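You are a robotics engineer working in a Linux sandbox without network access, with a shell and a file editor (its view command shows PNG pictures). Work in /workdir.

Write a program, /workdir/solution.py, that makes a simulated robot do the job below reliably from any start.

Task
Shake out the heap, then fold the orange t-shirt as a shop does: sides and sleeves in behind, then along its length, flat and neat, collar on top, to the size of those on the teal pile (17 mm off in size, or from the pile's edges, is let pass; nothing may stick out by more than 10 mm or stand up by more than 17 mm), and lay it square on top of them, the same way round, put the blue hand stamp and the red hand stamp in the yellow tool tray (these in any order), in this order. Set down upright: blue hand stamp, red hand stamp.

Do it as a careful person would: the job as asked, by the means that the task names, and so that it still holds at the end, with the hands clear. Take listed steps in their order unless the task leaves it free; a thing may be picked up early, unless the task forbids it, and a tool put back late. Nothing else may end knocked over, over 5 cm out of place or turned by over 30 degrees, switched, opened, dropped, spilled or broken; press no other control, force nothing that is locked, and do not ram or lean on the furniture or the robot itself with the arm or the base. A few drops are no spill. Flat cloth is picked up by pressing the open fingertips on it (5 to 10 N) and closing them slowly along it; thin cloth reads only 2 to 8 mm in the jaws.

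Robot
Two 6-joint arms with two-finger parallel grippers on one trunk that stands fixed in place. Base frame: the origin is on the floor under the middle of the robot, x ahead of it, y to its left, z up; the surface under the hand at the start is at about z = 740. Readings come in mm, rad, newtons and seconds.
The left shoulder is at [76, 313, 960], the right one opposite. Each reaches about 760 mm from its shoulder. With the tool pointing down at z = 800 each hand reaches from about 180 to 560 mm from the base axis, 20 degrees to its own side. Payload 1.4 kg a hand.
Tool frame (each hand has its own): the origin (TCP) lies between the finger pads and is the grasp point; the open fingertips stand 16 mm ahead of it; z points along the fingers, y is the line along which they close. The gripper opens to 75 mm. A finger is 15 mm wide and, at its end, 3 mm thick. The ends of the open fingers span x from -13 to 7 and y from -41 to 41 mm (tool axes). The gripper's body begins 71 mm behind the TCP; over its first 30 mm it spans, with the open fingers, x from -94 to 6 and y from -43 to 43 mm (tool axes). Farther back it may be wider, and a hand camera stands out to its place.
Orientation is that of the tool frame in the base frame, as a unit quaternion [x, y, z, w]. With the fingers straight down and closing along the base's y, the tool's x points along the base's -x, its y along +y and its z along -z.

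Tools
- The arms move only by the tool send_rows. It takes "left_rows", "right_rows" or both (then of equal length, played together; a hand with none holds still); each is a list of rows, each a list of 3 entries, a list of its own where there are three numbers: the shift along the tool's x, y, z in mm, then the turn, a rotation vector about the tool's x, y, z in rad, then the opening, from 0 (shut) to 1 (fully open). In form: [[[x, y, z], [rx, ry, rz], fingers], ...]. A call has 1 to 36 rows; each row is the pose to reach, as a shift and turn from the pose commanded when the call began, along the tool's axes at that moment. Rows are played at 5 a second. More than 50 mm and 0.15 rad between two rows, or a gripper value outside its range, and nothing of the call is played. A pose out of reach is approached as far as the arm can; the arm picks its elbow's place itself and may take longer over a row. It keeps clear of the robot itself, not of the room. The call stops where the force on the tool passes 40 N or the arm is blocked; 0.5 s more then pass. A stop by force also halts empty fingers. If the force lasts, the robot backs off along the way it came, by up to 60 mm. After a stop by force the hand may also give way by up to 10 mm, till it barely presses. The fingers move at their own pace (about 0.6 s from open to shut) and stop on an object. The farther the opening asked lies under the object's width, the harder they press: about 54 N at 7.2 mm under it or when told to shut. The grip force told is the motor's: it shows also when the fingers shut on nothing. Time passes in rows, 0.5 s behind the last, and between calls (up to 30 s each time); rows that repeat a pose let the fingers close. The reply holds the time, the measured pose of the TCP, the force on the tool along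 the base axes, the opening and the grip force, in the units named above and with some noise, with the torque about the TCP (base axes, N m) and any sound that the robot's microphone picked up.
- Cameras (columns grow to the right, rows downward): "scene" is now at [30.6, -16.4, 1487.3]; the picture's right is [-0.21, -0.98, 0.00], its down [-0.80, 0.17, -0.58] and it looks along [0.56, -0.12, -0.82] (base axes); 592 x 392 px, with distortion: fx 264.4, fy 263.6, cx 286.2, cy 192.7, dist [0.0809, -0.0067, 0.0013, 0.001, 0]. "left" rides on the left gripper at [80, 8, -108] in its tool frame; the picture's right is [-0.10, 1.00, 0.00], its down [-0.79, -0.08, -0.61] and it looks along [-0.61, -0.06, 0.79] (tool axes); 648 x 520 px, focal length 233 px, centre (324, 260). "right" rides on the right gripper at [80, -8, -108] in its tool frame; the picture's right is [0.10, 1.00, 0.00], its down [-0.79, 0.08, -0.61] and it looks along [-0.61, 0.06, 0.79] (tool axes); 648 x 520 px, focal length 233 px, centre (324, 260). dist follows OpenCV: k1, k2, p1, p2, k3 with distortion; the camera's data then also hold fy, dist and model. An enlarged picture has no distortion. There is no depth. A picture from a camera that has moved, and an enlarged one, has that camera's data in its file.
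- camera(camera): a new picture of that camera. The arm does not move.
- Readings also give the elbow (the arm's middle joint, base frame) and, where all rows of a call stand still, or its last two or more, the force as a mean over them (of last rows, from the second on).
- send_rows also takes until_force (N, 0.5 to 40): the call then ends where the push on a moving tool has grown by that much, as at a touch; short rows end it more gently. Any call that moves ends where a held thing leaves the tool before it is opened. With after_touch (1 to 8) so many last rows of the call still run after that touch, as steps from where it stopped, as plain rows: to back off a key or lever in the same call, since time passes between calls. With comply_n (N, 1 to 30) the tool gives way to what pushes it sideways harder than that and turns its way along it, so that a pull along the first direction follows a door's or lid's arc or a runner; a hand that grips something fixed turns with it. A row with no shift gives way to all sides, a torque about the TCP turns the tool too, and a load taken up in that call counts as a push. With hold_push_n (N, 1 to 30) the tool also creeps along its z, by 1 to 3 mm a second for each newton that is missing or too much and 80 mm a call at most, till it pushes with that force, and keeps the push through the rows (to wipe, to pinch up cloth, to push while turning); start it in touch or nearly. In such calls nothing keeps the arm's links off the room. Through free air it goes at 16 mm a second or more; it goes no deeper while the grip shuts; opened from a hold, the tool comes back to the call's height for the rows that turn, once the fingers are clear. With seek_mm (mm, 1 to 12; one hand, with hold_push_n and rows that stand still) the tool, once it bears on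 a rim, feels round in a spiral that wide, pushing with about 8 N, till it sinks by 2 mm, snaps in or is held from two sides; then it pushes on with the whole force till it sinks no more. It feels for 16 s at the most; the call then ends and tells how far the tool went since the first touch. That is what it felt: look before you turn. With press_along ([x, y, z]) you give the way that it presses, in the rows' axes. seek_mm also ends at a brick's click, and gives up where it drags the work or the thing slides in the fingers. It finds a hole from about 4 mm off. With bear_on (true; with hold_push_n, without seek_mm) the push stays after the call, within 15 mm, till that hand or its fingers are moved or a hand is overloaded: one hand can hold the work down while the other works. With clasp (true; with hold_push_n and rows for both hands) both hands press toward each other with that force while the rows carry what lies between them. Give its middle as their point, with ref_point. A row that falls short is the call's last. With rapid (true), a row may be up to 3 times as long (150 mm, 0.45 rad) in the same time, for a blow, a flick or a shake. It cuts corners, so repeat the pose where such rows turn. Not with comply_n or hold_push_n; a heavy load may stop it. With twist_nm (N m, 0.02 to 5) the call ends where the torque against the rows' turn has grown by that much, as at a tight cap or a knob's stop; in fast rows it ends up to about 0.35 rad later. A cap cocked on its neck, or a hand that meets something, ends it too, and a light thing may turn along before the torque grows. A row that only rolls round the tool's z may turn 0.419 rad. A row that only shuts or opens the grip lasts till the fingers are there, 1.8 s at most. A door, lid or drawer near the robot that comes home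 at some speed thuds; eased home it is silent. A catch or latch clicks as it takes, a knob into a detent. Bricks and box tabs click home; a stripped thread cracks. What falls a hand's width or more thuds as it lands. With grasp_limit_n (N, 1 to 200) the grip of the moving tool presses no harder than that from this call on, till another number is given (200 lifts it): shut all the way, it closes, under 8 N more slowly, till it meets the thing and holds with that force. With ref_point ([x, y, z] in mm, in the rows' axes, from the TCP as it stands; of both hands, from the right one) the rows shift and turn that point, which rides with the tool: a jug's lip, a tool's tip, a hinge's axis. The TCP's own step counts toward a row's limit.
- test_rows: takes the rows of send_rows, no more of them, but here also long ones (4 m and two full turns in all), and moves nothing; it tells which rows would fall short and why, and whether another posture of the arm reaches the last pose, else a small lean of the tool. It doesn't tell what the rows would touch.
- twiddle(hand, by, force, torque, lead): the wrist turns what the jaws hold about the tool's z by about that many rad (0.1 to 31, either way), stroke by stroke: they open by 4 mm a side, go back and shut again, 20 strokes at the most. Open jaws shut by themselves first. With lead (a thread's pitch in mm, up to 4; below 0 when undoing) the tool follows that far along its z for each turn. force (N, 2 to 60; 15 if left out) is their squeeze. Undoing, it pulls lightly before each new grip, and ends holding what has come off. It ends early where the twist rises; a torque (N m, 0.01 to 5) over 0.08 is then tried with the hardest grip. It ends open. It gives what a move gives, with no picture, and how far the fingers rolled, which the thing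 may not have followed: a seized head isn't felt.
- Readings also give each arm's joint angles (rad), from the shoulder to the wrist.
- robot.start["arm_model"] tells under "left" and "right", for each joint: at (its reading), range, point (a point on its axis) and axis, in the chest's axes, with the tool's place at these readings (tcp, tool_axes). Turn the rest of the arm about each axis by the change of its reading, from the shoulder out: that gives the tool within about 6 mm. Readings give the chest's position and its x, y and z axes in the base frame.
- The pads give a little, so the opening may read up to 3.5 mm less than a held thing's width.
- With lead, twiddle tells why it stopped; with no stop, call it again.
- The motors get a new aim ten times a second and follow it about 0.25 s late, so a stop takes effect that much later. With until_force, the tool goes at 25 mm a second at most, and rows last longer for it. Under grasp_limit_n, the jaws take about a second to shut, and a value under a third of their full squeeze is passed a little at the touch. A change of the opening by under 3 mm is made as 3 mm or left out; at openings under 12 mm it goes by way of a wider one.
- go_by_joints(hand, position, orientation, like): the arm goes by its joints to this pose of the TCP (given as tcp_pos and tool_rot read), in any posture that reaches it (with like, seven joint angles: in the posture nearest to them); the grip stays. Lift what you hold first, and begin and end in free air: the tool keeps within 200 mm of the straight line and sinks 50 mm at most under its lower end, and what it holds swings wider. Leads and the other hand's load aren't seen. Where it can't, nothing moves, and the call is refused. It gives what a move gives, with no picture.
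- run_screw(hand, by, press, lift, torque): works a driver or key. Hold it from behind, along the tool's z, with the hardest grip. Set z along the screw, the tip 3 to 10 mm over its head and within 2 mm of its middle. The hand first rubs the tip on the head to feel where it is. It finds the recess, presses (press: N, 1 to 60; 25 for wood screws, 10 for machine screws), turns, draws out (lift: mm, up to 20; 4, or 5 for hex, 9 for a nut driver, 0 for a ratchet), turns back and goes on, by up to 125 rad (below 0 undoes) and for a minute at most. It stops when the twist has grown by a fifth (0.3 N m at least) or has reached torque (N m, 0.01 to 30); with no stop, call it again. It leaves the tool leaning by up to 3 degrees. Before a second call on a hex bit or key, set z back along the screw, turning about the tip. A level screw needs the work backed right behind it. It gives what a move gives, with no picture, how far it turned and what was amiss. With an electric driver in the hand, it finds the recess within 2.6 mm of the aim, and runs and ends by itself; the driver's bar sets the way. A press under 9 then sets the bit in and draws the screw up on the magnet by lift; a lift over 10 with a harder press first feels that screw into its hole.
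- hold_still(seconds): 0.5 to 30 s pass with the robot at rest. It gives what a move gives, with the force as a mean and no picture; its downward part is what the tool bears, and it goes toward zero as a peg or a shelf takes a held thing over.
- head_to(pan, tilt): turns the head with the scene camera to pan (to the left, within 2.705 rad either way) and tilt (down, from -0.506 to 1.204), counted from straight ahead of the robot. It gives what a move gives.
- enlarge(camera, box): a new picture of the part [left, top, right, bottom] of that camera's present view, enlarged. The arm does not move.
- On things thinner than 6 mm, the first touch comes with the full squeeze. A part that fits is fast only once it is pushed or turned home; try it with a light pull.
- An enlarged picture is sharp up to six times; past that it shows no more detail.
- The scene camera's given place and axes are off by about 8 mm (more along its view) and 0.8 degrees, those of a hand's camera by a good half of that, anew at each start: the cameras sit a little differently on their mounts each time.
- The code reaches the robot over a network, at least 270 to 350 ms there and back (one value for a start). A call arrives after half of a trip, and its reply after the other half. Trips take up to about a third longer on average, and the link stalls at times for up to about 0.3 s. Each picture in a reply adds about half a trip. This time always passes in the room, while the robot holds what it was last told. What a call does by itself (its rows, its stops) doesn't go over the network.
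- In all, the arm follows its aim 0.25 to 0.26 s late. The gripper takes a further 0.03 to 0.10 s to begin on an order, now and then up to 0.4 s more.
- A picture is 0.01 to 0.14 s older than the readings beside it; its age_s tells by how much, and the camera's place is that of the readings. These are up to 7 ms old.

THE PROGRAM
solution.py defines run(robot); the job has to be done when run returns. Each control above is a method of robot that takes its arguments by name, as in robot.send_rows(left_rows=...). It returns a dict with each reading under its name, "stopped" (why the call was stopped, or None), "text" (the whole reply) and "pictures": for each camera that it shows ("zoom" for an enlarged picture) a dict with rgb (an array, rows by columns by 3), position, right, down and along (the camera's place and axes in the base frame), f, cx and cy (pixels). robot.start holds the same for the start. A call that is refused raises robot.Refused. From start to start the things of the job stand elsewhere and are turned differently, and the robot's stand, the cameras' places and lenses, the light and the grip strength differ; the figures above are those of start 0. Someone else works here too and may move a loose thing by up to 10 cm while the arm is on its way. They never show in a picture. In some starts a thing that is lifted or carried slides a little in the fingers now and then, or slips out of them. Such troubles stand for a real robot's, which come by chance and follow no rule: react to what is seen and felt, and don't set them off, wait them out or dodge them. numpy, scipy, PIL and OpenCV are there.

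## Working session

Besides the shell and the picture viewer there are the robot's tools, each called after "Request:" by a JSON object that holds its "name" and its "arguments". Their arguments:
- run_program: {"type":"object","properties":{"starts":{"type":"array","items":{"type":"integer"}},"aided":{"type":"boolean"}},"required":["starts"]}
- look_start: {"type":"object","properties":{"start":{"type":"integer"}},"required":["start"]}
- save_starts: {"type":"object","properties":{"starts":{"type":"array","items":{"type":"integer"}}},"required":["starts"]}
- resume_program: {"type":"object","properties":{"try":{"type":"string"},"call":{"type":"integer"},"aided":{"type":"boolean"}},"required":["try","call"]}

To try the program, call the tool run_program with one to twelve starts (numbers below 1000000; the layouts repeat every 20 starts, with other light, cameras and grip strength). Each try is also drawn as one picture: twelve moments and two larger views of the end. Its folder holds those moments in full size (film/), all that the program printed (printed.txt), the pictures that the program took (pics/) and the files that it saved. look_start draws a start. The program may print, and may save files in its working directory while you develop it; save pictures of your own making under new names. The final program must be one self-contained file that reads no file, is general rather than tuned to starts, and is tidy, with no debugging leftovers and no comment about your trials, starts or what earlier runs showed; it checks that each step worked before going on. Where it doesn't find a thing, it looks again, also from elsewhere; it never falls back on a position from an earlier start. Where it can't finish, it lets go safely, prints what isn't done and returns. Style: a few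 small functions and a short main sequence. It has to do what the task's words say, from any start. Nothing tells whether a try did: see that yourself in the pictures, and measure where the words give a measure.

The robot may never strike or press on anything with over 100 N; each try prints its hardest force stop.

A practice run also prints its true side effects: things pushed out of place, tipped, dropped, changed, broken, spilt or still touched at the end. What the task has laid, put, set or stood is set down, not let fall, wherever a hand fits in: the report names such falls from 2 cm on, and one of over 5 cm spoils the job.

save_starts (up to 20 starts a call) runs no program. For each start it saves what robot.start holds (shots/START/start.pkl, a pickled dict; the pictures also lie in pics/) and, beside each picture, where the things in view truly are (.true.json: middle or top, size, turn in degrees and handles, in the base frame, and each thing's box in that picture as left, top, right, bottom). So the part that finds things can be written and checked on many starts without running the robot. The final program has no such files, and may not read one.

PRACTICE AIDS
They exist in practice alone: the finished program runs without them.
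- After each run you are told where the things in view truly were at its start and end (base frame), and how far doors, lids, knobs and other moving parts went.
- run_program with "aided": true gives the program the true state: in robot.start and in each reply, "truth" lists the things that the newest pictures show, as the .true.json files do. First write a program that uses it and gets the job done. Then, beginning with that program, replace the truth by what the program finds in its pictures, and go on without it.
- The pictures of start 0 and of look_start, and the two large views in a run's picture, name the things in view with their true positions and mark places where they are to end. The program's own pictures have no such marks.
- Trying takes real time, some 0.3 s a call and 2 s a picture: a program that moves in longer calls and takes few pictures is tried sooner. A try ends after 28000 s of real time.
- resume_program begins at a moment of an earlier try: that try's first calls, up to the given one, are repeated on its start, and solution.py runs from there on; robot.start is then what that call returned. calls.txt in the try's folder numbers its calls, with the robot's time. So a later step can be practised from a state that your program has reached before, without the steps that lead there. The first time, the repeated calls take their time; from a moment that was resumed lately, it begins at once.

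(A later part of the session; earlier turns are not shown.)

View /workdir/tmp/s.png

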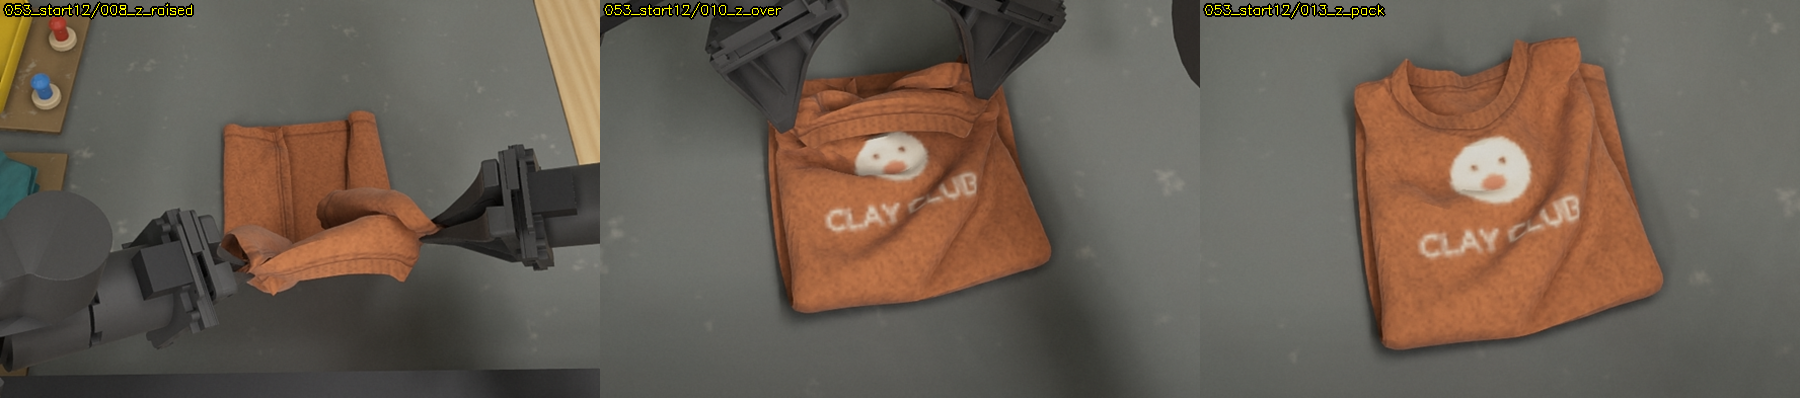

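```bash
cd /workdir && wc -l src/*.py && cat src/a_core.py
```

```text
  264 src/a_core.py
  262 src/b_see.py
  239 src/c_shake.py
  154 src/d_fold.py
   63 src/dev.py
   95 src/e_stamps.py
   17 src/f_main.py
 1094 total
"""Shake out the orange t-shirt, fold it, lay it on the teal pile and stand both stamps in the tray.

Lengths are in mm. Places are those of the fingertips, in the base frame as the head camera sees it.
"""
import contextlib
import copy
from collections import namedtuple

import cv2
import numpy as np
from scipy import ndimage, optimize, stats
from scipy.spatial.transform import Rotation as Rot

SIDE = {"left": 1, "right": -1}
SHOULDER = {"left": np.array([60.0, 300, 960]), "right": np.array([60.0, -300, 960])}
TIP = np.array([-2.0, 0, 16])                   # fingertips in the tool frame
CAMERA = np.array([80.0, 0, -108])              # hand camera in the tool frame
OPEN = 75.0
TABLE, CLOTH, PILE_TOP = 740.0, 744.0, 790.0    # heights
MAT, HANDLE, KNOB = 749.0, 779.0, 786.0         # heights of a stamp's foot, its handle's middle and its knob
TRAY_FLOOR, TRAY_RIM = 753.0, 779.0
PACK = (229, 189)                               # length and width of a folded shirt
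PILE_LAYERS, PILE_AREA = (759, 782), 36100      # heights of the pile's two shirts, area that both cover
WORK_AREA = (170, 790, -420, 260)               # x from, x to, y from, y to
STOCK_AREA = (170, 790, 60, 580)
WHOLE_TABLE = (170, 900, -420, 800)

Goal = namedtuple("Goal", "place turn gap", defaults=(None, None, None))
REST = {"rows": 1}


class Mishap(Exception):
    """A step did not come out as it should."""


def vec(*parts):
    return np.hstack(parts).astype(float)


def unit(v):
    return np.asarray(v, float) / np.linalg.norm(v)


def along(angle):
    return vec(np.cos(angle), np.sin(angle))


def bearing(v):
    return np.arctan2(v[1], v[0])


def leftward(v):
    return vec(-v[1], v[0])


# ---------------------------------------------------------------- what the arms can reach

def leaning(v):
    """Rotation that swings fingers which point down toward v, by |v| rad."""
    return Rot.from_rotvec([v[1], -v[0], 0])


def down(yaw=0.0, lean=(0, 0)):
    return leaning(lean) * Rot.from_euler("z", yaw) * Rot.from_euler("y", np.pi)


def outward(hand, place):
    return unit(place[:2] - SHOULDER[hand][:2])


def posture(hand, place, turn):
    """The room (rad) left to the nearest joint limit, and the places of elbow and wrist joints."""
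    x, y, z = turn.as_matrix().T
    wrist = place - 42 * x - 182.4 * z
    out = vec(outward(hand, wrist), 0)
    side = vec(leftward(out), 0)
    pitch = np.arctan2(z @ out, -z[2])
    knuckle = wrist - 73.7 * (np.sin(pitch) * out - vec(0, 0, np.cos(pitch)))
    root = SHOULDER[hand] + 20 * out
    far, high = (knuckle - root) @ out, (knuckle - root)[2]
    span, upper, fore = np.hypot(far, high), 264.0, 252.2
    bend = np.pi + 0.24 - np.arccos(np.clip((upper**2 + fore**2 - span**2) / (2 * upper * fore), -1, 1))
    lift = np.arctan2(far, high) - np.arccos(np.clip((upper**2 + span**2 - fore**2) / (2 * upper * span), -1, 1))
    level = side - z * (z @ side)
    room = min((514 - span) / 200, 2.0 - abs(bearing(out)), lift + 1.536, 2.06 - lift, 3.054 - bend,
               1.536 - abs(np.pi - pitch - lift - bend), 1.536 - abs(np.arcsin(np.clip(z @ side, -1, 1))),
               2.06 - abs(np.arctan2(level @ x, level @ y)))
    return room, (root + upper * (np.sin(lift) * out + vec(0, 0, np.cos(lift))), knuckle, wrist)


def reachable(hand, place, turn, room=0.04):
    """The turn, leaned away from the shoulder no more than the arm needs to get there."""
    out, best = outward(hand, place), (-9, turn)
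    for lean in np.arange(0, 1.9, 0.02):
        leaned = leaning(lean * out) * turn
        left = posture(hand, place, leaned)[0]
        if left > room:
            return leaned
        best = max(best, (left, leaned), key=lambda option: option[0])
    return best[1]


def pressing(hand, place, turn, force=8.0):
    """How far beyond a place the soft joints have to aim, to press down on it with that force and not slide."""
    elbow, knuckle, wrist = posture(hand, place, turn)[1]
    side = vec(leftward(outward(hand, wrist)), 0)
    joints = ((0.003, SHOULDER[hand], (0, 0, 1)), (0.011, SHOULDER[hand], side), (0.024, knuckle, side), (0.064, wrist, unit(wrist - knuckle)))
    swings = [(give / 1000, np.cross(axis, place - pivot)) for give, pivot, axis in joints]
    return -force * sum(give * swing[2] * swing for give, swing in swings) - (0, 0, 2)


def hand_clearance(place, turn):
    """Distance of gripper and hand camera from the robot's base plate and the table."""
    parts = np.array([(*CAMERA, 16), (6, 54, -69, 0), (6, -54, -69, 0), (-94, 43, -71, 0),
                      (-94, -43, -71, 0), (-44, 0, -130, 30), (-44, 0, -166, 30)], float)
    x, _, z = (place + turn.apply(parts[:, :3] - TIP)).T
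    return (np.minimum(np.maximum(x - 175, z - 853), z - TABLE) - parts[:, 3]).min()


def arm_clearance(left, right):
    """Distance between the two arms, each given as (place, turn)."""
    def links(hand, place, turn):
        x, _, z = turn.as_matrix().T
        elbow, knuckle, wrist = posture(hand, place, turn)[1]
        palm = place - 42 * x - 95 * z
        ends = np.array([(elbow, knuckle), (knuckle, wrist), (wrist, palm), (palm, place - 25 * z),
                         (place + 82 * x - 124 * z, place + 30 * x - 110 * z)])
        return ends[:, :1] + (ends[:, 1:] - ends[:, :1]) * np.linspace(0, 1, 8)[:, None]
    radius = vec(75, 85, 60, 25, 30)
    apart = links("left", *left)[:, None, :, None] - links("right", *right)[None, :, None, :]
    return (np.linalg.norm(apart, axis=-1).min((2, 3)) - radius[:, None] - radius).min()


def pinch_options(hand, spot, line, dip):
    """Ways (cost, turn) to stand both fingertips on the table, closing as nearly as may be along the line."""
    place, facing, options = vec(spot, TABLE), bearing(outward(hand, spot)), []
    for skew in np.arange(-1.5, 1.51, 0.1):
        outer = along(bearing(line) + skew)
        yaw = facing + (bearing(outer) - facing) % np.pi - np.pi / 2
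        for lean in (0, 0.25, -0.25, 0.5, -0.5, 0.7):
            turn = reachable(hand, place, down(yaw, lean * along(yaw) - dip * outer), 0.08)
            jaw, clear = turn.apply([0, 1, 0]), hand_clearance(place, turn)
            if posture(hand, place, turn)[0] > 0.07 and abs(jaw[2] * np.sign(jaw[:2] @ outer) + dip) < 0.07 and clear > 5:
                options.append((abs(skew) + 0.3 * abs(lean) + 0.02 * max(0, 30 - clear), turn))
    if not options:
        raise Mishap("the cloth lies out of reach")
    return sorted(options, key=lambda option: option[0])[:30]


def pinch_turns(spots, dip):
    """For {hand: (spot, closing line)} the turns {hand: turn} that keep the arms apart."""
    options = {hand: pinch_options(hand, *spots[hand], dip) for hand in spots}
    if len(spots) == 1:
        return {hand: options[hand][0][1] for hand in spots}
    left, right = (vec(spots[hand][0], CLOTH + 60) for hand in SIDE)
    _, *turns = min(((a + b + 0.04 * max(0, 25 - arm_clearance((left, one), (right, two))), one, two)
                     for a, one in options["left"] for b, two in options["right"]), key=lambda pair: pair[0])
    return dict(zip(SIDE, turns))


# ---------------------------------------------------------------- moving

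def blend(a, b, share):
    return Goal(a.place + (b.place - a.place) * share,
                a.turn * Rot.from_rotvec((a.turn.inv() * b.turn).as_rotvec() * share), b.gap)


def row_count(a, b, step, swing):
    return max(int(np.ceil(max(np.linalg.norm(a[hand].place - b[hand].place) / step,
                               (a[hand].turn.inv() * b[hand].turn).magnitude() / swing, 1e-6))) for hand in a)


class Rig:
    """The robot, moved to absolute fingertip goals, and what has been learned about its cameras."""

    def __init__(self, robot):
        self.robot, self.state = robot, robot.start
        self.offset = {hand: np.zeros(3) for hand in SIDE}      # arm readings less head camera's view
        self.mount = {hand: np.zeros(3) for hand in SIDE}       # error of a hand camera's place
        self.nearer = 0.0                                       # error of the head camera's place along its view
        self.grey = {}                                          # each camera's colour of grey
        self.aim = {hand: Goal(*self.reading(hand), OPEN) for hand in SIDE}
        self.wish = {hand: self.aim[hand].turn for hand in SIDE}

    def call(self, name, **arguments):
        reply = getattr(self.robot, name)(**arguments)
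        if "left_tcp_pos" in reply:
            self.state = reply
        return reply

    def reading(self, hand):
        turn = Rot.from_quat(self.state[hand + "_tool_rot"])
        return self.state[hand + "_tcp_pos"] + turn.apply(TIP), turn

    def place(self, hand):
        return self.reading(hand)[0] - self.offset[hand]

    def goal(self, hand):
        return self.aim[hand].place - self.offset[hand]

    def gap(self, hand):
        return self.state[hand + "_finger_gap"]

    def shifted(self, shift, hands=SIDE, **pace):
        return {**{hand: Goal(self.goal(hand) + shift) for hand in hands}, **pace}

    def plan(self, legs, hands, speed):
        now = {hand: self.aim[hand]._replace(turn=self.wish[hand]) for hand in hands}
        rows = [{hand: self.aim[hand] for hand in hands}]
        for leg in legs:
            end = dict(now)
            for hand in set(leg) & set(hands):
                place, turn, gap = leg[hand]
                end[hand] = Goal(now[hand].place if place is None else place + self.offset[hand],
                                 now[hand].turn if turn is None else turn, now[hand].gap if gap is None else gap)
            count = max(leg.get("rows", 1), row_count(now, end, leg.get("step", 46), 0.145 * speed))
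            for i in range(1, count + 1):
                row = {hand: blend(now[hand], end[hand], i / count) for hand in hands}
                row = {hand: goal._replace(turn=reachable(hand, *goal[:2])) for hand, goal in row.items()}
                last, parts = rows[-1], row_count(rows[-1], row, 47 * speed, 0.145 * speed)
                rows += [{hand: blend(last[hand], row[hand], (j + 1) / parts) for hand in hands} for j in range(parts)]
            now = end
        self.wish.update({hand: now[hand].turn for hand in hands})
        return rows[1:]

    def move(self, *legs, **options):
        """Goes through the legs: {hand: Goal}, with "step" (mm a row) or "rows" (at least) for the pace."""
        hands = [hand for hand in SIDE if any(hand in leg for leg in legs)]
        rows = self.plan(legs, hands, 3 if options.get("rapid") else 1)
        for first in range(0, len(rows), 36):
            batch, arguments = rows[first:first + 36], {}
            for hand in hands:
                start, back = self.aim[hand].place, self.aim[hand].turn.inv()
                arguments[hand + "_rows"] = [
                    [(back.apply(place - turn.apply(TIP) - start) + TIP).tolist(),
                     (back * turn).as_rotvec().tolist(), gap / OPEN] for place, turn, gap in (row[hand] for row in batch)]
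            reply = self.call("send_rows", **arguments, **options)
            self.aim.update(batch[-1])
            show(self, hands)  #dbg
            if reply["stopped"] or "out of reach" in reply["text"]:
                for hand in hands:
                    self.aim[hand] = Goal(*self.reading(hand), 0 if self.gap(hand) < 12 else self.gap(hand))
                    self.wish[hand] = self.aim[hand].turn
                raise Mishap(f"a move was cut short ({reply['stopped'] or 'out of reach'})")

    def settle(self, places, axes=(1, 1, 1)):
        """Takes out the lag by which the soft joints come to rest off {hand: place}."""
        for _ in range(2):
            miss = {hand: (place - self.place(hand)) * axes for hand, place in places.items()}
            leg = {hand: Goal(self.goal(hand) + 0.9 * miss[hand]) for hand in miss if np.linalg.norm(miss[hand]) > 3}
            if not leg:
                return
            self.move(leg, REST)


def parked(hand):
    place = vec(305, SIDE[hand] * 400, 965) if hand == "right" else vec(310, 540, 965)
    return Goal(place, down(bearing(outward(hand, place)), 0.3 * outward(hand, place)), OPEN)


def park(rig, hands=SIDE):
    rig.move({hand: parked(hand) for hand in hands})
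```

```bash
cd /workdir && cat src/b_see.py
```

```text
# ---------------------------------------------------------------- seeing

COLOURS = {     # tests on log(red / green) and log(green / blue)
    "orange": lambda a, b: (a > 0.25) & (a > b) & (a < 0.9) & (b > 0.03),
    "teal": lambda a, b: (a < -0.25) & (b > -0.22) & (b < 0.15),
    "yellow": lambda a, b: (b > 0.9) & (a > 0) & (a < 0.45),
    "blue": lambda a, b: (a < -0.15) & (b < -0.25),
    "red": lambda a, b: (a > 0.45) & (b < 0.4 * a),
}


def log_colour(rgb):
    light = np.log(cv2.GaussianBlur(rgb.astype(np.float32), (0, 0), 0.8) + 4)
    return light[..., :2] - light[..., 1:], light[..., 1]


def grey_of(rgb):
    tint, light = log_colour(rgb)
    return np.median(tint[(np.abs(tint).max(-1) < 0.25) & (light > np.percentile(light, 30))], 0)


def project(picture, points):
    ray = np.asarray(points, float) - picture["position"]
    depth = np.maximum(ray @ picture["along"], 1e-3)
    x, y = ray @ picture["right"] / depth, ray @ picture["down"] / depth
    if picture.get("dist") is not None:
        (k1, k2, p1, p2, k3), r = picture["dist"], x * x + y * y
        gain = 1 + k1 * r + k2 * r**2 + k3 * r**3
        x, y = x * gain + 2 * p1 * x * y + p2 * (r + 2 * x * x), y * gain + p1 * (r + 2 * y * y) + 2 * p2 * x * y
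    return np.stack([picture["cx"] + picture["f"] * x, picture["cy"] + picture.get("fy", picture["f"]) * y], -1)


def largest(mask):
    count, labels, sizes, _ = cv2.connectedComponentsWithStats(mask.astype(np.uint8))
    return labels == 1 + sizes[1:, cv2.CC_STAT_AREA].argmax() if count > 1 else mask


class Map:
    """A picture as seen from above on the plane at height z; rows run along x and columns along y."""
    CELL = 1.5

    def __init__(self, picture, area, z):
        self.picture, self.origin, self.z = picture, vec(area[0], area[2]), z
        self.xy = np.stack(np.meshgrid(np.arange(*area[:2], self.CELL), np.arange(*area[2:], self.CELL), indexing="ij"), -1)
        self.pixel = project(picture, np.dstack([self.xy, np.full(self.xy.shape[:2], z)])).astype(np.float32)
        self.seen = self.warp(picture.get("free", np.ones(picture["rgb"].shape[:2]))) > 0.5
        tint, light = log_colour(picture["rgb"])
        self.tint, self.light = np.moveaxis(tint - picture["grey"], -1, 0), self.warp(light)

    def warp(self, layer):
        return cv2.remap(layer.astype(np.float32), self.pixel, None, cv2.INTER_LINEAR)

    def mask(self, colour):
        return self.warp(COLOURS[colour](*self.tint)) > 0.5

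    def thing(self, colour):
        """The largest patch of that colour, without its holes."""
        return ndimage.binary_fill_holes(largest(ndimage.binary_opening(self.mask(colour) & self.seen, np.ones((2, 2)))))

    def area(self, mask):
        return mask.sum() * self.CELL**2

    def sample(self, layer, points):
        cells = np.moveaxis((points - self.origin) / self.CELL, -1, 0)
        return ndimage.map_coordinates(layer.astype(np.float32), cells, order=1)

    def moved(self, shift):
        other = copy.copy(self)
        other.origin, other.xy, other.edge, other.middle = (part + shift for part in (self.origin, self.xy, self.edge, self.middle))
        return other

    def outline(self, mask):
        contours = cv2.findContours(mask.astype(np.uint8), cv2.RETR_EXTERNAL, cv2.CHAIN_APPROX_NONE)[0]
        return self.origin + max(contours, key=len)[:, 0, ::-1] * self.CELL


def around(spot, reach):
    return spot[0] - reach, spot[0] + reach, spot[1] - reach, spot[1] + reach


def head_picture(rig, area, heights=(TABLE, PILE_TOP)):
    corners = project(rig.scene, [(x, y, z) for x in area[:2] for y in area[2:] for z in heights])
    size = vec(rig.scene["rgb"].shape[1::-1]) - 1
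    box = vec(np.clip(corners.min(0), 0, size), np.clip(corners.max(0), 0, size)).astype(int).tolist()
    picture = rig.call("enlarge", camera="scene", box=box)["pictures"]["zoom"]
    return {**picture, "grey": rig.grey.get("scene"), "position": picture["position"] + rig.nearer * rig.scene["along"]}


def hand_picture(rig, hand):
    """The hand camera's picture in the head camera's frame, with the part that the gripper leaves free."""
    picture = rig.call("camera", camera=hand)["pictures"][hand]
    turn = rig.reading(hand)[1]
    picture = {**picture, "grey": rig.grey.get(hand), "free": np.ones(picture["rgb"].shape[:2], np.uint8),
               "position": picture["position"] + turn.apply(rig.mount[hand]) - rig.offset[hand]}
    half = rig.gap(hand) / 2
    shapes = [[(x, side * (half + y), z) for x, y, z in ((8, -2, 19), (8, 7, 19), (-14, -2, 19), (12, -3, -72),
                                                         (12, 45, -72), (-40, -3, -72), (-40, 45, -72))] for side in (1, -1)]
    for shape in shapes:
        pixels = project(picture, rig.place(hand) + turn.apply(np.array(shape) - TIP))
        cv2.fillConvexPoly(picture["free"], cv2.convexHull(pixels.astype(np.int32)), 0)
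    picture["free"][int(picture["cy"] + 0.3 * picture["f"]):] = 0
    return picture


def fingertip_pixel(picture, expected):
    """The point of the dark finger that reaches up into the picture near the expected pixel."""
    left, top = np.round(expected).astype(int) - 28
    patch = cv2.GaussianBlur(picture["rgb"].max(-1).astype(np.float32), (0, 0), 0.8)[top:top + 74, left:left + 57]
    rows, columns = np.nonzero(largest(patch < np.mean(np.percentile(patch, [8, 75]))))
    return vec(left + columns[rows <= rows.min() + 2].mean(), top + rows.min())


def calibrate_hand(rig, hand):
    """Sets the hand camera's place right by the two fingertips; False where they do not show clearly."""
    picture, turn = hand_picture(rig, hand), rig.reading(hand)[1]
    rig.grey[hand] = grey_of(picture["rgb"][:int(picture["cy"])])
    tips = rig.place(hand) + turn.apply([vec(4, side * (rig.gap(hand) / 2 + 2.5), 16) - TIP for side in (1, -1)])
    seen = [fingertip_pixel(picture, pixel) for pixel in project(picture, tips)]
    fit = optimize.least_squares(lambda shift: (project(picture, tips - shift) - seen).ravel(), np.zeros(3))
    note("tips", hand, fit.x, fit.fun)  #dbg
    if np.abs(fit.fun).max() > 1.6 or np.linalg.norm(fit.x) > 22:
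        return False
    rig.mount[hand] += turn.inv().apply(fit.x)
    return True


def aim_head(rig, pan):
    rig.call("head_to", pan=pan, tilt=1.05)
    rig.scene = rig.call("camera", camera="scene")["pictures"]["scene"]


def calibrate(rig):
    """Sets the hand cameras right over bare table, and the head camera's distance by the pile's known size."""
    hands = list(SIDE)
    for x, y in ((440, 0), (480, -50), (380, 30)):
        if hands:
            rig.move({hand: Goal(vec(x, y + (30 if hand == "left" else -200), 950), down(), OPEN) for hand in hands}, REST)
            hands = [hand for hand in hands if not calibrate_hand(rig, hand)]
    park(rig)
    aim_head(rig, 0.0)
    rig.grey["scene"] = grey_of(head_picture(rig, WORK_AREA)["rgb"])
    pile = look(rig, "teal", PILE_LAYERS, STOCK_AREA)
    scale = np.sqrt(pile.area(pile.shape) / PILE_AREA)
    rig.nearer = np.clip((1 - 1 / scale) * (PILE_TOP - rig.scene["position"][2]) / rig.scene["along"][2], -60, 60)
    note("scale", f"{scale:.3f}", rig.nearer)  #dbg


def look(rig, colour="orange", heights=(CLOTH,), area=WORK_AREA, least=8000):
    """Map with the largest thing of a colour, cut to what it covers at all the heights; else it looks about."""
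    for pan in (None, 0.4, -0.4, 0.0):
        if pan is not None:
            area = WHOLE_TABLE
            aim_head(rig, pan)
        picture = head_picture(rig, area)
        views = [Map(picture, area, z) for z in heights]
        view = views[-1]
        view.shape = np.logical_and.reduce([layer.thing(colour) for layer in views])
        if view.area(view.shape) > least:
            view.edge, view.middle = view.outline(view.shape), view.xy[view.shape].mean(0)
            return view
    raise Mishap(f"nothing {colour} is to be seen")


def shift_seen(rig, hand, view, spot, colour="orange", spread=28, reach=36):
    """How far from the head camera's view the hand camera sees the thing round the spot, and the share that differs."""
    close = Map(hand_picture(rig, hand), around(spot, 2 * spread + reach), view.z)
    border = int(reach / Map.CELL)
    cells = close.xy[border:-border, border:-border]
    weight = np.exp(-((cells - spot)**2).sum(-1) / (2 * spread**2)).astype(np.float32)
    known = close.seen.astype(np.float32)
    agree = cv2.matchTemplate((2 * close.mask(colour).astype(np.float32) - 1) * known,
                              (2 * view.sample(view.shape, cells) - 1) * weight, cv2.TM_CCORR)
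    total = cv2.matchTemplate(known, weight, cv2.TM_CCORR)
    differ = np.where(total > 0.3 * weight.sum(), 0.5 - 0.5 * agree / np.maximum(total, 1), 1)
    shifts = (np.moveaxis(np.indices(differ.shape), 0, -1) - border) * Map.CELL
    best = np.unravel_index((differ + 0.03 * (shifts**2).sum(-1) / reach**2).argmin(), differ.shape)
    note("register", hand, shifts[best], "differ", f"{differ[best]:.3f}", "offset", rig.offset[hand], "hand off spot", rig.place(hand)[:2] - spot - shifts[best])  #dbg
    draw(close, "reg" + hand[0], [spot + shifts[best], rig.place(hand)], [view.edge + shifts[best]], 2)  #dbg
    return shifts[best], differ[best]


def face_up(view):
    """Whether the line of white lettering shows beyond the round badge, as on a front with its hem farthest."""
    redness, x = view.warp(view.tint[0]), view.xy[..., 0]
    white = ((np.abs(view.xy[..., 1] - view.middle[1]) < 90) & (x > view.edge[:, 0].min()) & (x < view.edge[:, 0].max())
             & (redness < 0.7 * np.median(redness[view.shape])) & (view.light > np.median(view.light[view.shape]) + 0.2))
    rows = np.flatnonzero(white.sum(1) > 4)
    note("lettering", len(rows) and white[rows[rows > rows[-1] - 20]].any(0).sum() * Map.CELL)  #dbg
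    return len(rows) > 0 and white[rows[rows > rows[-1] - 20]].any(0).sum() * Map.CELL > 75


class Frame:
    """Shirt coordinates: u runs from the collar's peaks toward the hem, v to the left of that."""

    def __init__(self, origin, angle):
        self.origin, self.angle = origin, angle
        self.axes = np.array([along(angle), leftward(along(angle))])

    def at(self, u, v, *z):
        return vec(self.origin + vec(u, v) @ self.axes, *z)

    def local(self, points):
        return (points - self.origin) @ self.axes.T

    def span(self, edge, axis, stations):
        """Least and greatest u (axis 0) or v (axis 1) of an outline, at each station of the other coordinate."""
        points = self.local(edge)
        cuts = [points[np.abs(points[:, 1 - axis] - station) < 3, axis] for station in stations]
        if any(len(cut) == 0 for cut in cuts):
            raise Mishap("the shirt does not lie as expected")
        return np.array([(cut.min(), cut.max()) for cut in cuts])

    def fitted(self, edge, stations):
        """This frame moved onto the outline: midway between its sides at the stations, and to its collar."""
        frame = self
        for _ in range(2):
            slope, middle = stats.theilslopes(frame.span(edge, 1, stations).mean(1), stations, method="joint")[:2]
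            frame = Frame(frame.at(0, middle), frame.angle + np.arctan(slope))
            peaks = [frame.span(edge, 0, side * np.arange(30, 71, 5))[:, 0].min() for side in (1, -1)]
            frame = Frame(frame.at(np.mean(peaks), 0), frame.angle)
        return frame


def farthest(edge, near, direction, within):
    points = edge[np.linalg.norm(edge - near, axis=1) < within]
    if len(points) == 0:
        raise Mishap("the cloth is not where it was left")
    return points[points @ direction > (points @ direction).max() - 1.5].mean(0)


def find_hem(view):
    """The left and right corner and the outward normal of a far edge that is as long and square as the hem; or None."""
    best = (0.0, None, None)
    deep, wide = np.meshgrid(np.arange(-72, 25, 6.0), np.arange(-180, 181, 6.0), indexing="ij")
    inside, outside = (deep < -10) & (np.abs(wide) < 142), (deep > 10) | (np.abs(wide) > 172)
    corner, points = 1 + 3 * (np.abs(wide) > 110), view.edge[::6]
    for first in points:
        for second in points[(np.abs(np.linalg.norm(points - first, axis=1) - 305) < 25) & (points[:, 1] < first[1] - 230)]:
            across = unit(first - second)
            cloth = view.sample(view.shape, (first + second) / 2 - deep[..., None] * leftward(across) + wide[..., None] * across)
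            score = min(np.average(cloth[inside], weights=corner[inside]), 1 - np.average(cloth[outside], weights=corner[outside]))
            best = max(best, (score, first, second), key=lambda found: found[0])
    score, first, second = best
    note("hem score", f"{score:.3f}", first, second)  #dbg
    if score < 0.93:
        return None
    across = unit(first - second)
    out = -leftward(across)
    return farthest(view.edge, first, unit(out + across), 35), farthest(view.edge, second, unit(out - across), 35), out


def stitched(view, left, right, out):
    """Whether the dark line of the hem's seam runs along both halves of that edge, so that it is not tucked under."""
    depth = np.arange(-45, 16.0)
    cuts = (left + (right - left) * np.linspace(0.08, 0.92, 60)[:, None])[:, None] + depth[:, None] * out
    cuts = cuts + ndimage.gaussian_filter1d(view.sample(view.shape, cuts).sum(1) - 45, 3, mode="nearest")[:, None, None] * out
    dip = view.sample(view.light, cuts) - (view.sample(view.light, cuts + 4 * out) + view.sample(view.light, cuts - 4 * out)) / 2
    halves = np.median(dip.reshape(2, 30, -1), 1)[:, (depth > -28) & (depth < -8)].min(1)
    note("stitch", (halves * 100).round())  #dbg
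    return halves.max() < -0.035
```

```bash
cd /workdir && cat src/c_shake.py
```

```text
# ---------------------------------------------------------------- handling cloth

def press_and_close(rig, view, hand, spot, level):
    """Presses the open fingertips on the spot and closes them slowly; with a view, the hand's camera guides them."""
    steep = rig.aim[hand].turn.apply(unit(CAMERA - TIP))[2]

    def miss(trust):
        if view and trust and steep > 0.27:
            shift, differ = shift_seen(rig, hand, view, spot)
            if differ > 0.25:
                raise Mishap("the cloth is not where it was seen")
            rig.offset[hand][:2] += trust * shift
        return vec(spot - rig.place(hand)[:2], 0)

    sink, rise, error = pressing(hand, vec(spot, level), rig.aim[hand].turn), [], miss(steep > 0.6)
    touch = vec(rig.goal(hand)[:2], level)
    for trust in (1, 0.7, 0.6):
        touch += error * (0.8 if rise else 1)
        rig.move(*rise, {hand: Goal(touch + (0, 0, 24))}, {hand: Goal(touch + (0, 0, 9))},
                 {hand: Goal(touch + sink), "step": 5}, REST)
        rig.offset[hand][2] = np.clip(rig.reading(hand)[0][2] - level, -14, 14)
        error = miss(trust)
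        touch = vec((rig.goal(hand) - sink)[:2], level)
        if np.linalg.norm(error) < 6 or not view:
            break
        rise = [{hand: Goal(touch + (0, 0, 28))}]
    closing = [{hand: Goal(touch + sink - (0, 0, 1 - gap / 30), gap=gap)} for gap in np.arange(rig.aim[hand].gap - 7, 12, -7)]
    rig.move({hand: Goal(touch + sink), "step": 5}, *closing, {hand: Goal(gap=0)}, REST, {hand: Goal(touch)})
    note("pinched", hand, "miss", error[:2], "z", rig.place(hand)[2], "gap", rig.gap(hand), "offset", rig.offset[hand], "view", steep)  #dbg


def pinch(rig, choose, gap=38, thickness=(1.2, 12), height=CLOTH, dips=(0.14, 0.26, 0.05), turns=None):
    """Pinches the cloth up at the {hand: (spot, closing line)} that choose(view) gives; gives {hand: (spot, turn)}.

    After a miss it looks anew and dips the outer finger differently. Only at a thin edge can the hand cameras guide it.
    """
    for dip in dips:
        view = look(rig, heights=(height,))
        spots = choose(view)
        chosen = turns or pinch_turns({hand: (spot + rig.offset[hand][:2], line) for hand, (spot, line) in spots.items()}, dip)
        poses = {hand: (spots[hand][0], chosen[hand]) for hand in spots}
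        level = {hand: TABLE + 1 + max(turn.apply([x, y, 0])[2] for x in (-5, 5) for y in (-gap / 2, gap / 2))
                 for hand, (_, turn) in poses.items()}
        draw(view, "pinch", [spot for spot, _ in poses.values()]); tell()  #dbg
        try:
            for hand in poses:
                rig.offset[hand][2] = 0
            rig.move({hand: Goal(vec(max(spot[0], 300), spot[1] + SIDE[hand] * 60, 890), turn, gap) for hand, (spot, turn) in poses.items()},
                     *[{hand: Goal(vec(spot, level[hand] + above)) for hand, (spot, _) in poses.items()} for above in (90, 26)], REST)
            for hand, (spot, _) in poses.items():
                press_and_close(rig, view if height == CLOTH else None, hand, spot, level[hand])
                if not thickness[0] < rig.gap(hand) < thickness[1]:
                    raise Mishap(f"the {hand} hand did not get hold of the cloth")
            return poses
        except Mishap as mishap:
            print("Mishap in pinch:", mishap)  #dbg
            let_go(rig, poses)
    raise Mishap("the cloth could not be pinched up")


def holding(rig):
    return [hand for hand in SIDE if rig.aim[hand].gap == 0 and rig.gap(hand) > 0.5]


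def check_hold(rig, hands=SIDE):
    if not set(hands) <= set(holding(rig)):
        raise Mishap("the cloth slipped from the fingers")


def let_go(rig, hands=SIDE):
    """Opens the hands where they are, lifts them off and parks them; arms that hinder each other first move apart."""
    for _ in range(3):
        with contextlib.suppress(Mishap):
            return rig.move({hand: Goal(gap=max(36, rig.aim[hand].gap)) for hand in hands}, REST, rig.shifted(vec(0, 0, 40), hands, rows=2),
                            {hand: Goal(vec(rig.goal(hand)[:2], max(900, rig.goal(hand)[2] + 40))) for hand in hands},
                            {hand: parked(hand) for hand in hands})
        for hand in hands:
            with contextlib.suppress(Mishap):
                rig.move(rig.shifted(vec(0, SIDE[hand] * 60, 10), [hand], rows=3))
    raise Mishap("the hands cannot get clear")


def pair(x, y, z, width, turn=0.0, toe=None, **pace):
    """Both hands, so far apart about a middle, on a line that is turned from the y axis."""
    half = vec(leftward(along(turn)) * width / 2, 0)
    return {**{hand: Goal(vec(x, y, z) + side * half, None if toe is None else down(turn / 2 - side * toe))
               for hand, side in SIDE.items()}, **pace}


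def shake(rig, x, y, z, width):
    rig.move(*[pair(x + swing, y, z, width, step=140) for swing in (60, -60, 60, -60, 60, -60, 0)], {"rows": 3}, rapid=True)
    check_hold(rig)


def hang(rig, x, y, z, width, widest):
    """Lifts the held cloth clear, draws it taut and shakes it; gives the distance between the hands."""
    apart = rig.goal("left") - rig.goal("right")
    turn, start = bearing(apart) - np.pi / 2, np.linalg.norm(apart)
    rig.move(rig.shifted(vec(0, 0, 70), rows=3), pair(400, y + 30 * abs(turn), 1000, min(start, width), 0.55 * turn, 0.3),
             pair(x, y, z, width, toe=0.25))
    check_hold(rig)
    while width < widest:
        width += 30
        rig.move(pair(x, y, z, width), REST)
        pull = sum(side * (rig.goal(hand) - rig.place(hand))[1] for hand, side in SIDE.items())
        if pull > 17:
            width -= pull - 10
            break
    shake(rig, x, y, z, width)
    return width


def lay_down(rig, y, width, way=1):
    """Draws the hanging cloth down flat, with its lower edge farthest from the robot."""
    if way == 0:
        rig.move(pair(620, y, 1130, width), pair(560, y, 1040, width), pair(330, y, 830, width), pair(270, y, 770, width, toe=0.7))
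    if way == 1:
        rig.move(pair(620, y, 1140, width), pair(545, y, 1030, width, step=140), pair(340, y, 845, width, step=100),
                 pair(270, y, 770, width, toe=0.7), rapid=True)
    if way == 2:
        rig.move(pair(620, y, 1090, width), pair(330, y, 830, width), pair(270, y, 770, width, toe=0.7))


def put_down(rig, y):
    """After a mishap: lays cloth that still hangs from a hand on the table, and parks the empty hands."""
    if any(rig.place(hand)[2] > 900 for hand in holding(rig)):
        y -= 110 * sum(SIDE[hand] for hand in holding(rig))
        with contextlib.suppress(Mishap):
            rig.move(pair(400, y, 1170, 300, toe=0.25))
            lay_down(rig, y, 300)
    if len(holding(rig)) < 2:
        let_go(rig, [hand for hand in SIDE if hand not in holding(rig)])


def outermost(view, directions):
    """For {hand: direction} the spots just inside the outline's farthest point in that direction."""
    return {hand: (farthest(view.edge, view.middle, out, 999) - 11 * out, out) for hand, out in directions.items()}


def heap_ends(view):
    apart = np.linalg.norm(view.edge[:, None] - view.edge[None], axis=-1)
    ends = sorted(view.edge[list(np.unravel_index(apart.argmax(), apart.shape))], key=lambda end: -end @ vec(0.3, 1))
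    return outermost(view, {hand: side * unit(ends[0] - ends[1]) for hand, side in SIDE.items()})


def sleeve_tips(view):
    return outermost(view, {hand: unit(vec(-0.2, side)) for hand, side in SIDE.items()})


def hem_corners(view):
    hem = find_hem(view)
    if not hem:
        raise Mishap("the hem does not lie free")
    across = unit(hem[0] - hem[1])
    return {hand: (corner - 9 * side * across - 9 * hem[2], unit(side * across + 0.3 * hem[2]))
            for (hand, side), corner in zip(SIDE.items(), hem)}


def turn_round(rig):
    """Lays the held edge down along x and takes it again with the hands exchanged."""
    def turned(y, z, turn):
        leg = pair(422, y, z, 290, turn, 0.3)
        return {**leg, "left": Goal(leg["left"].place, down(-0.5 * turn, (0, -0.5)))}

    def ends(view):
        outs = {hand: unit(vec(side, 0.7)) for hand, side in SIDE.items()}
        return {hand: (farthest(view.edge, left_at[hand], out, 70) - 12 * out, out) for hand, out in outs.items()}

    rig.move(rig.shifted(vec(30, 0, 70), rows=3), pair(420, -130, 1120, 340, 0.0, 0.3), {"rows": 3}, turned(-160, 1080, 0.8),
             turned(-170, 940, 1.2), turned(-95, 830, 1.5), turned(-10, 775, 1.57), turned(0, 760, 1.57))
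    left_at = {"left": rig.place("right")[:2], "right": rig.place("left")[:2]}
    let_go(rig)
    pinch(rig, ends)


def lay_flat(rig, lane):
    """Swings the hanging shirt down on its face, collar first, till it lies open; gives its frame."""
    def over(u, z, **pace):
        return pair(*lane.at(u, 0), z, 300, lane.angle, **pace)

    for attempt in range(3):
        if attempt:
            rig.move(over(380, 830), over(200, 1100), over(100, 1250))
            shake(rig, *lane.at(100, 0), 1250, 300)
        rig.move(over(170, 1240), {"rows": 2}, over(-20, 1200, step=100), over(95, 1060, step=110),
                 over(380, 810, step=110), over(418, 758), rapid=True)
        check_hold(rig)
        view = look(rig)
        frame = lane.fitted(view.edge, np.arange(220, 361, 20))
        width = np.median(np.diff(frame.span(view.edge, 1, np.arange(220, 361, 20))))
        length = np.mean([frame.local(rig.place(hand)[:2])[0] for hand in SIDE])
        reach = frame.local(view.edge)[:, 1]
        draw(view, "flat", [frame.at(0, 0), frame.at(436, 0), rig.place("left"), rig.place("right")]); tell(); note("flat", frame.origin, frame.angle, "width", width, "length", length, "sleeves", reach.max(), reach.min(), "area", view.area(view.shape))  #dbg
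        if face_up(view):
            break
        if 310 < width < 340 and length > 405 and min(reach.max(), -reach.min()) > (185 if attempt else 215):
            let_go(rig)
            return frame
    raise Mishap("the shirt does not lie flat on its face")


def open_up(rig, y, choose):
    """Shakes the shirt and lays it down, from hold to hold, till it lies on its face with the hem free."""
    older, tucked = "right", 0
    for _ in range(12):
        try:
            if not holding(rig):
                pinch(rig, choose)
            elif len(holding(rig)) == 1:
                older, = holding(rig)
                pinch(rig, lambda view: outermost(view, {hand: vec(1, 0) for hand in SIDE if hand != older}))
            lay_down(rig, y, hang(rig, 400, y, 1170, 340, 460))
            view = look(rig)
            draw(view, "laid"); tell()  #dbg
            hem = find_hem(view)
            if hem and face_up(view):
                turn_round(rig)
            elif hem and stitched(view, *hem):
                return let_go(rig)
            elif hem and tucked < 2:
                tucked += 1
            else:
                tucked = 0
                let_go(rig, [older])
        except Mishap as mishap:
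            print("Mishap in open_up:", mishap)  #dbg
            put_down(rig, y)
    raise Mishap("the shirt does not come open")


def shake_out(rig, y, choose):
    """Takes the shirt from a heap to lying flat on its face, its collar at y; choose(view) says where it is first taken up."""
    open_up(rig, max(y - 25, -110), choose)
    pinch(rig, hem_corners)
    hang(rig, 340, y + 10, 1250, 240, 300)
    x = 250 - np.mean([rig.offset[hand][0] for hand in SIDE])
    return lay_flat(rig, Frame(vec(x, y), min(0.15, np.arctan2(-15 - y, 420))))
```

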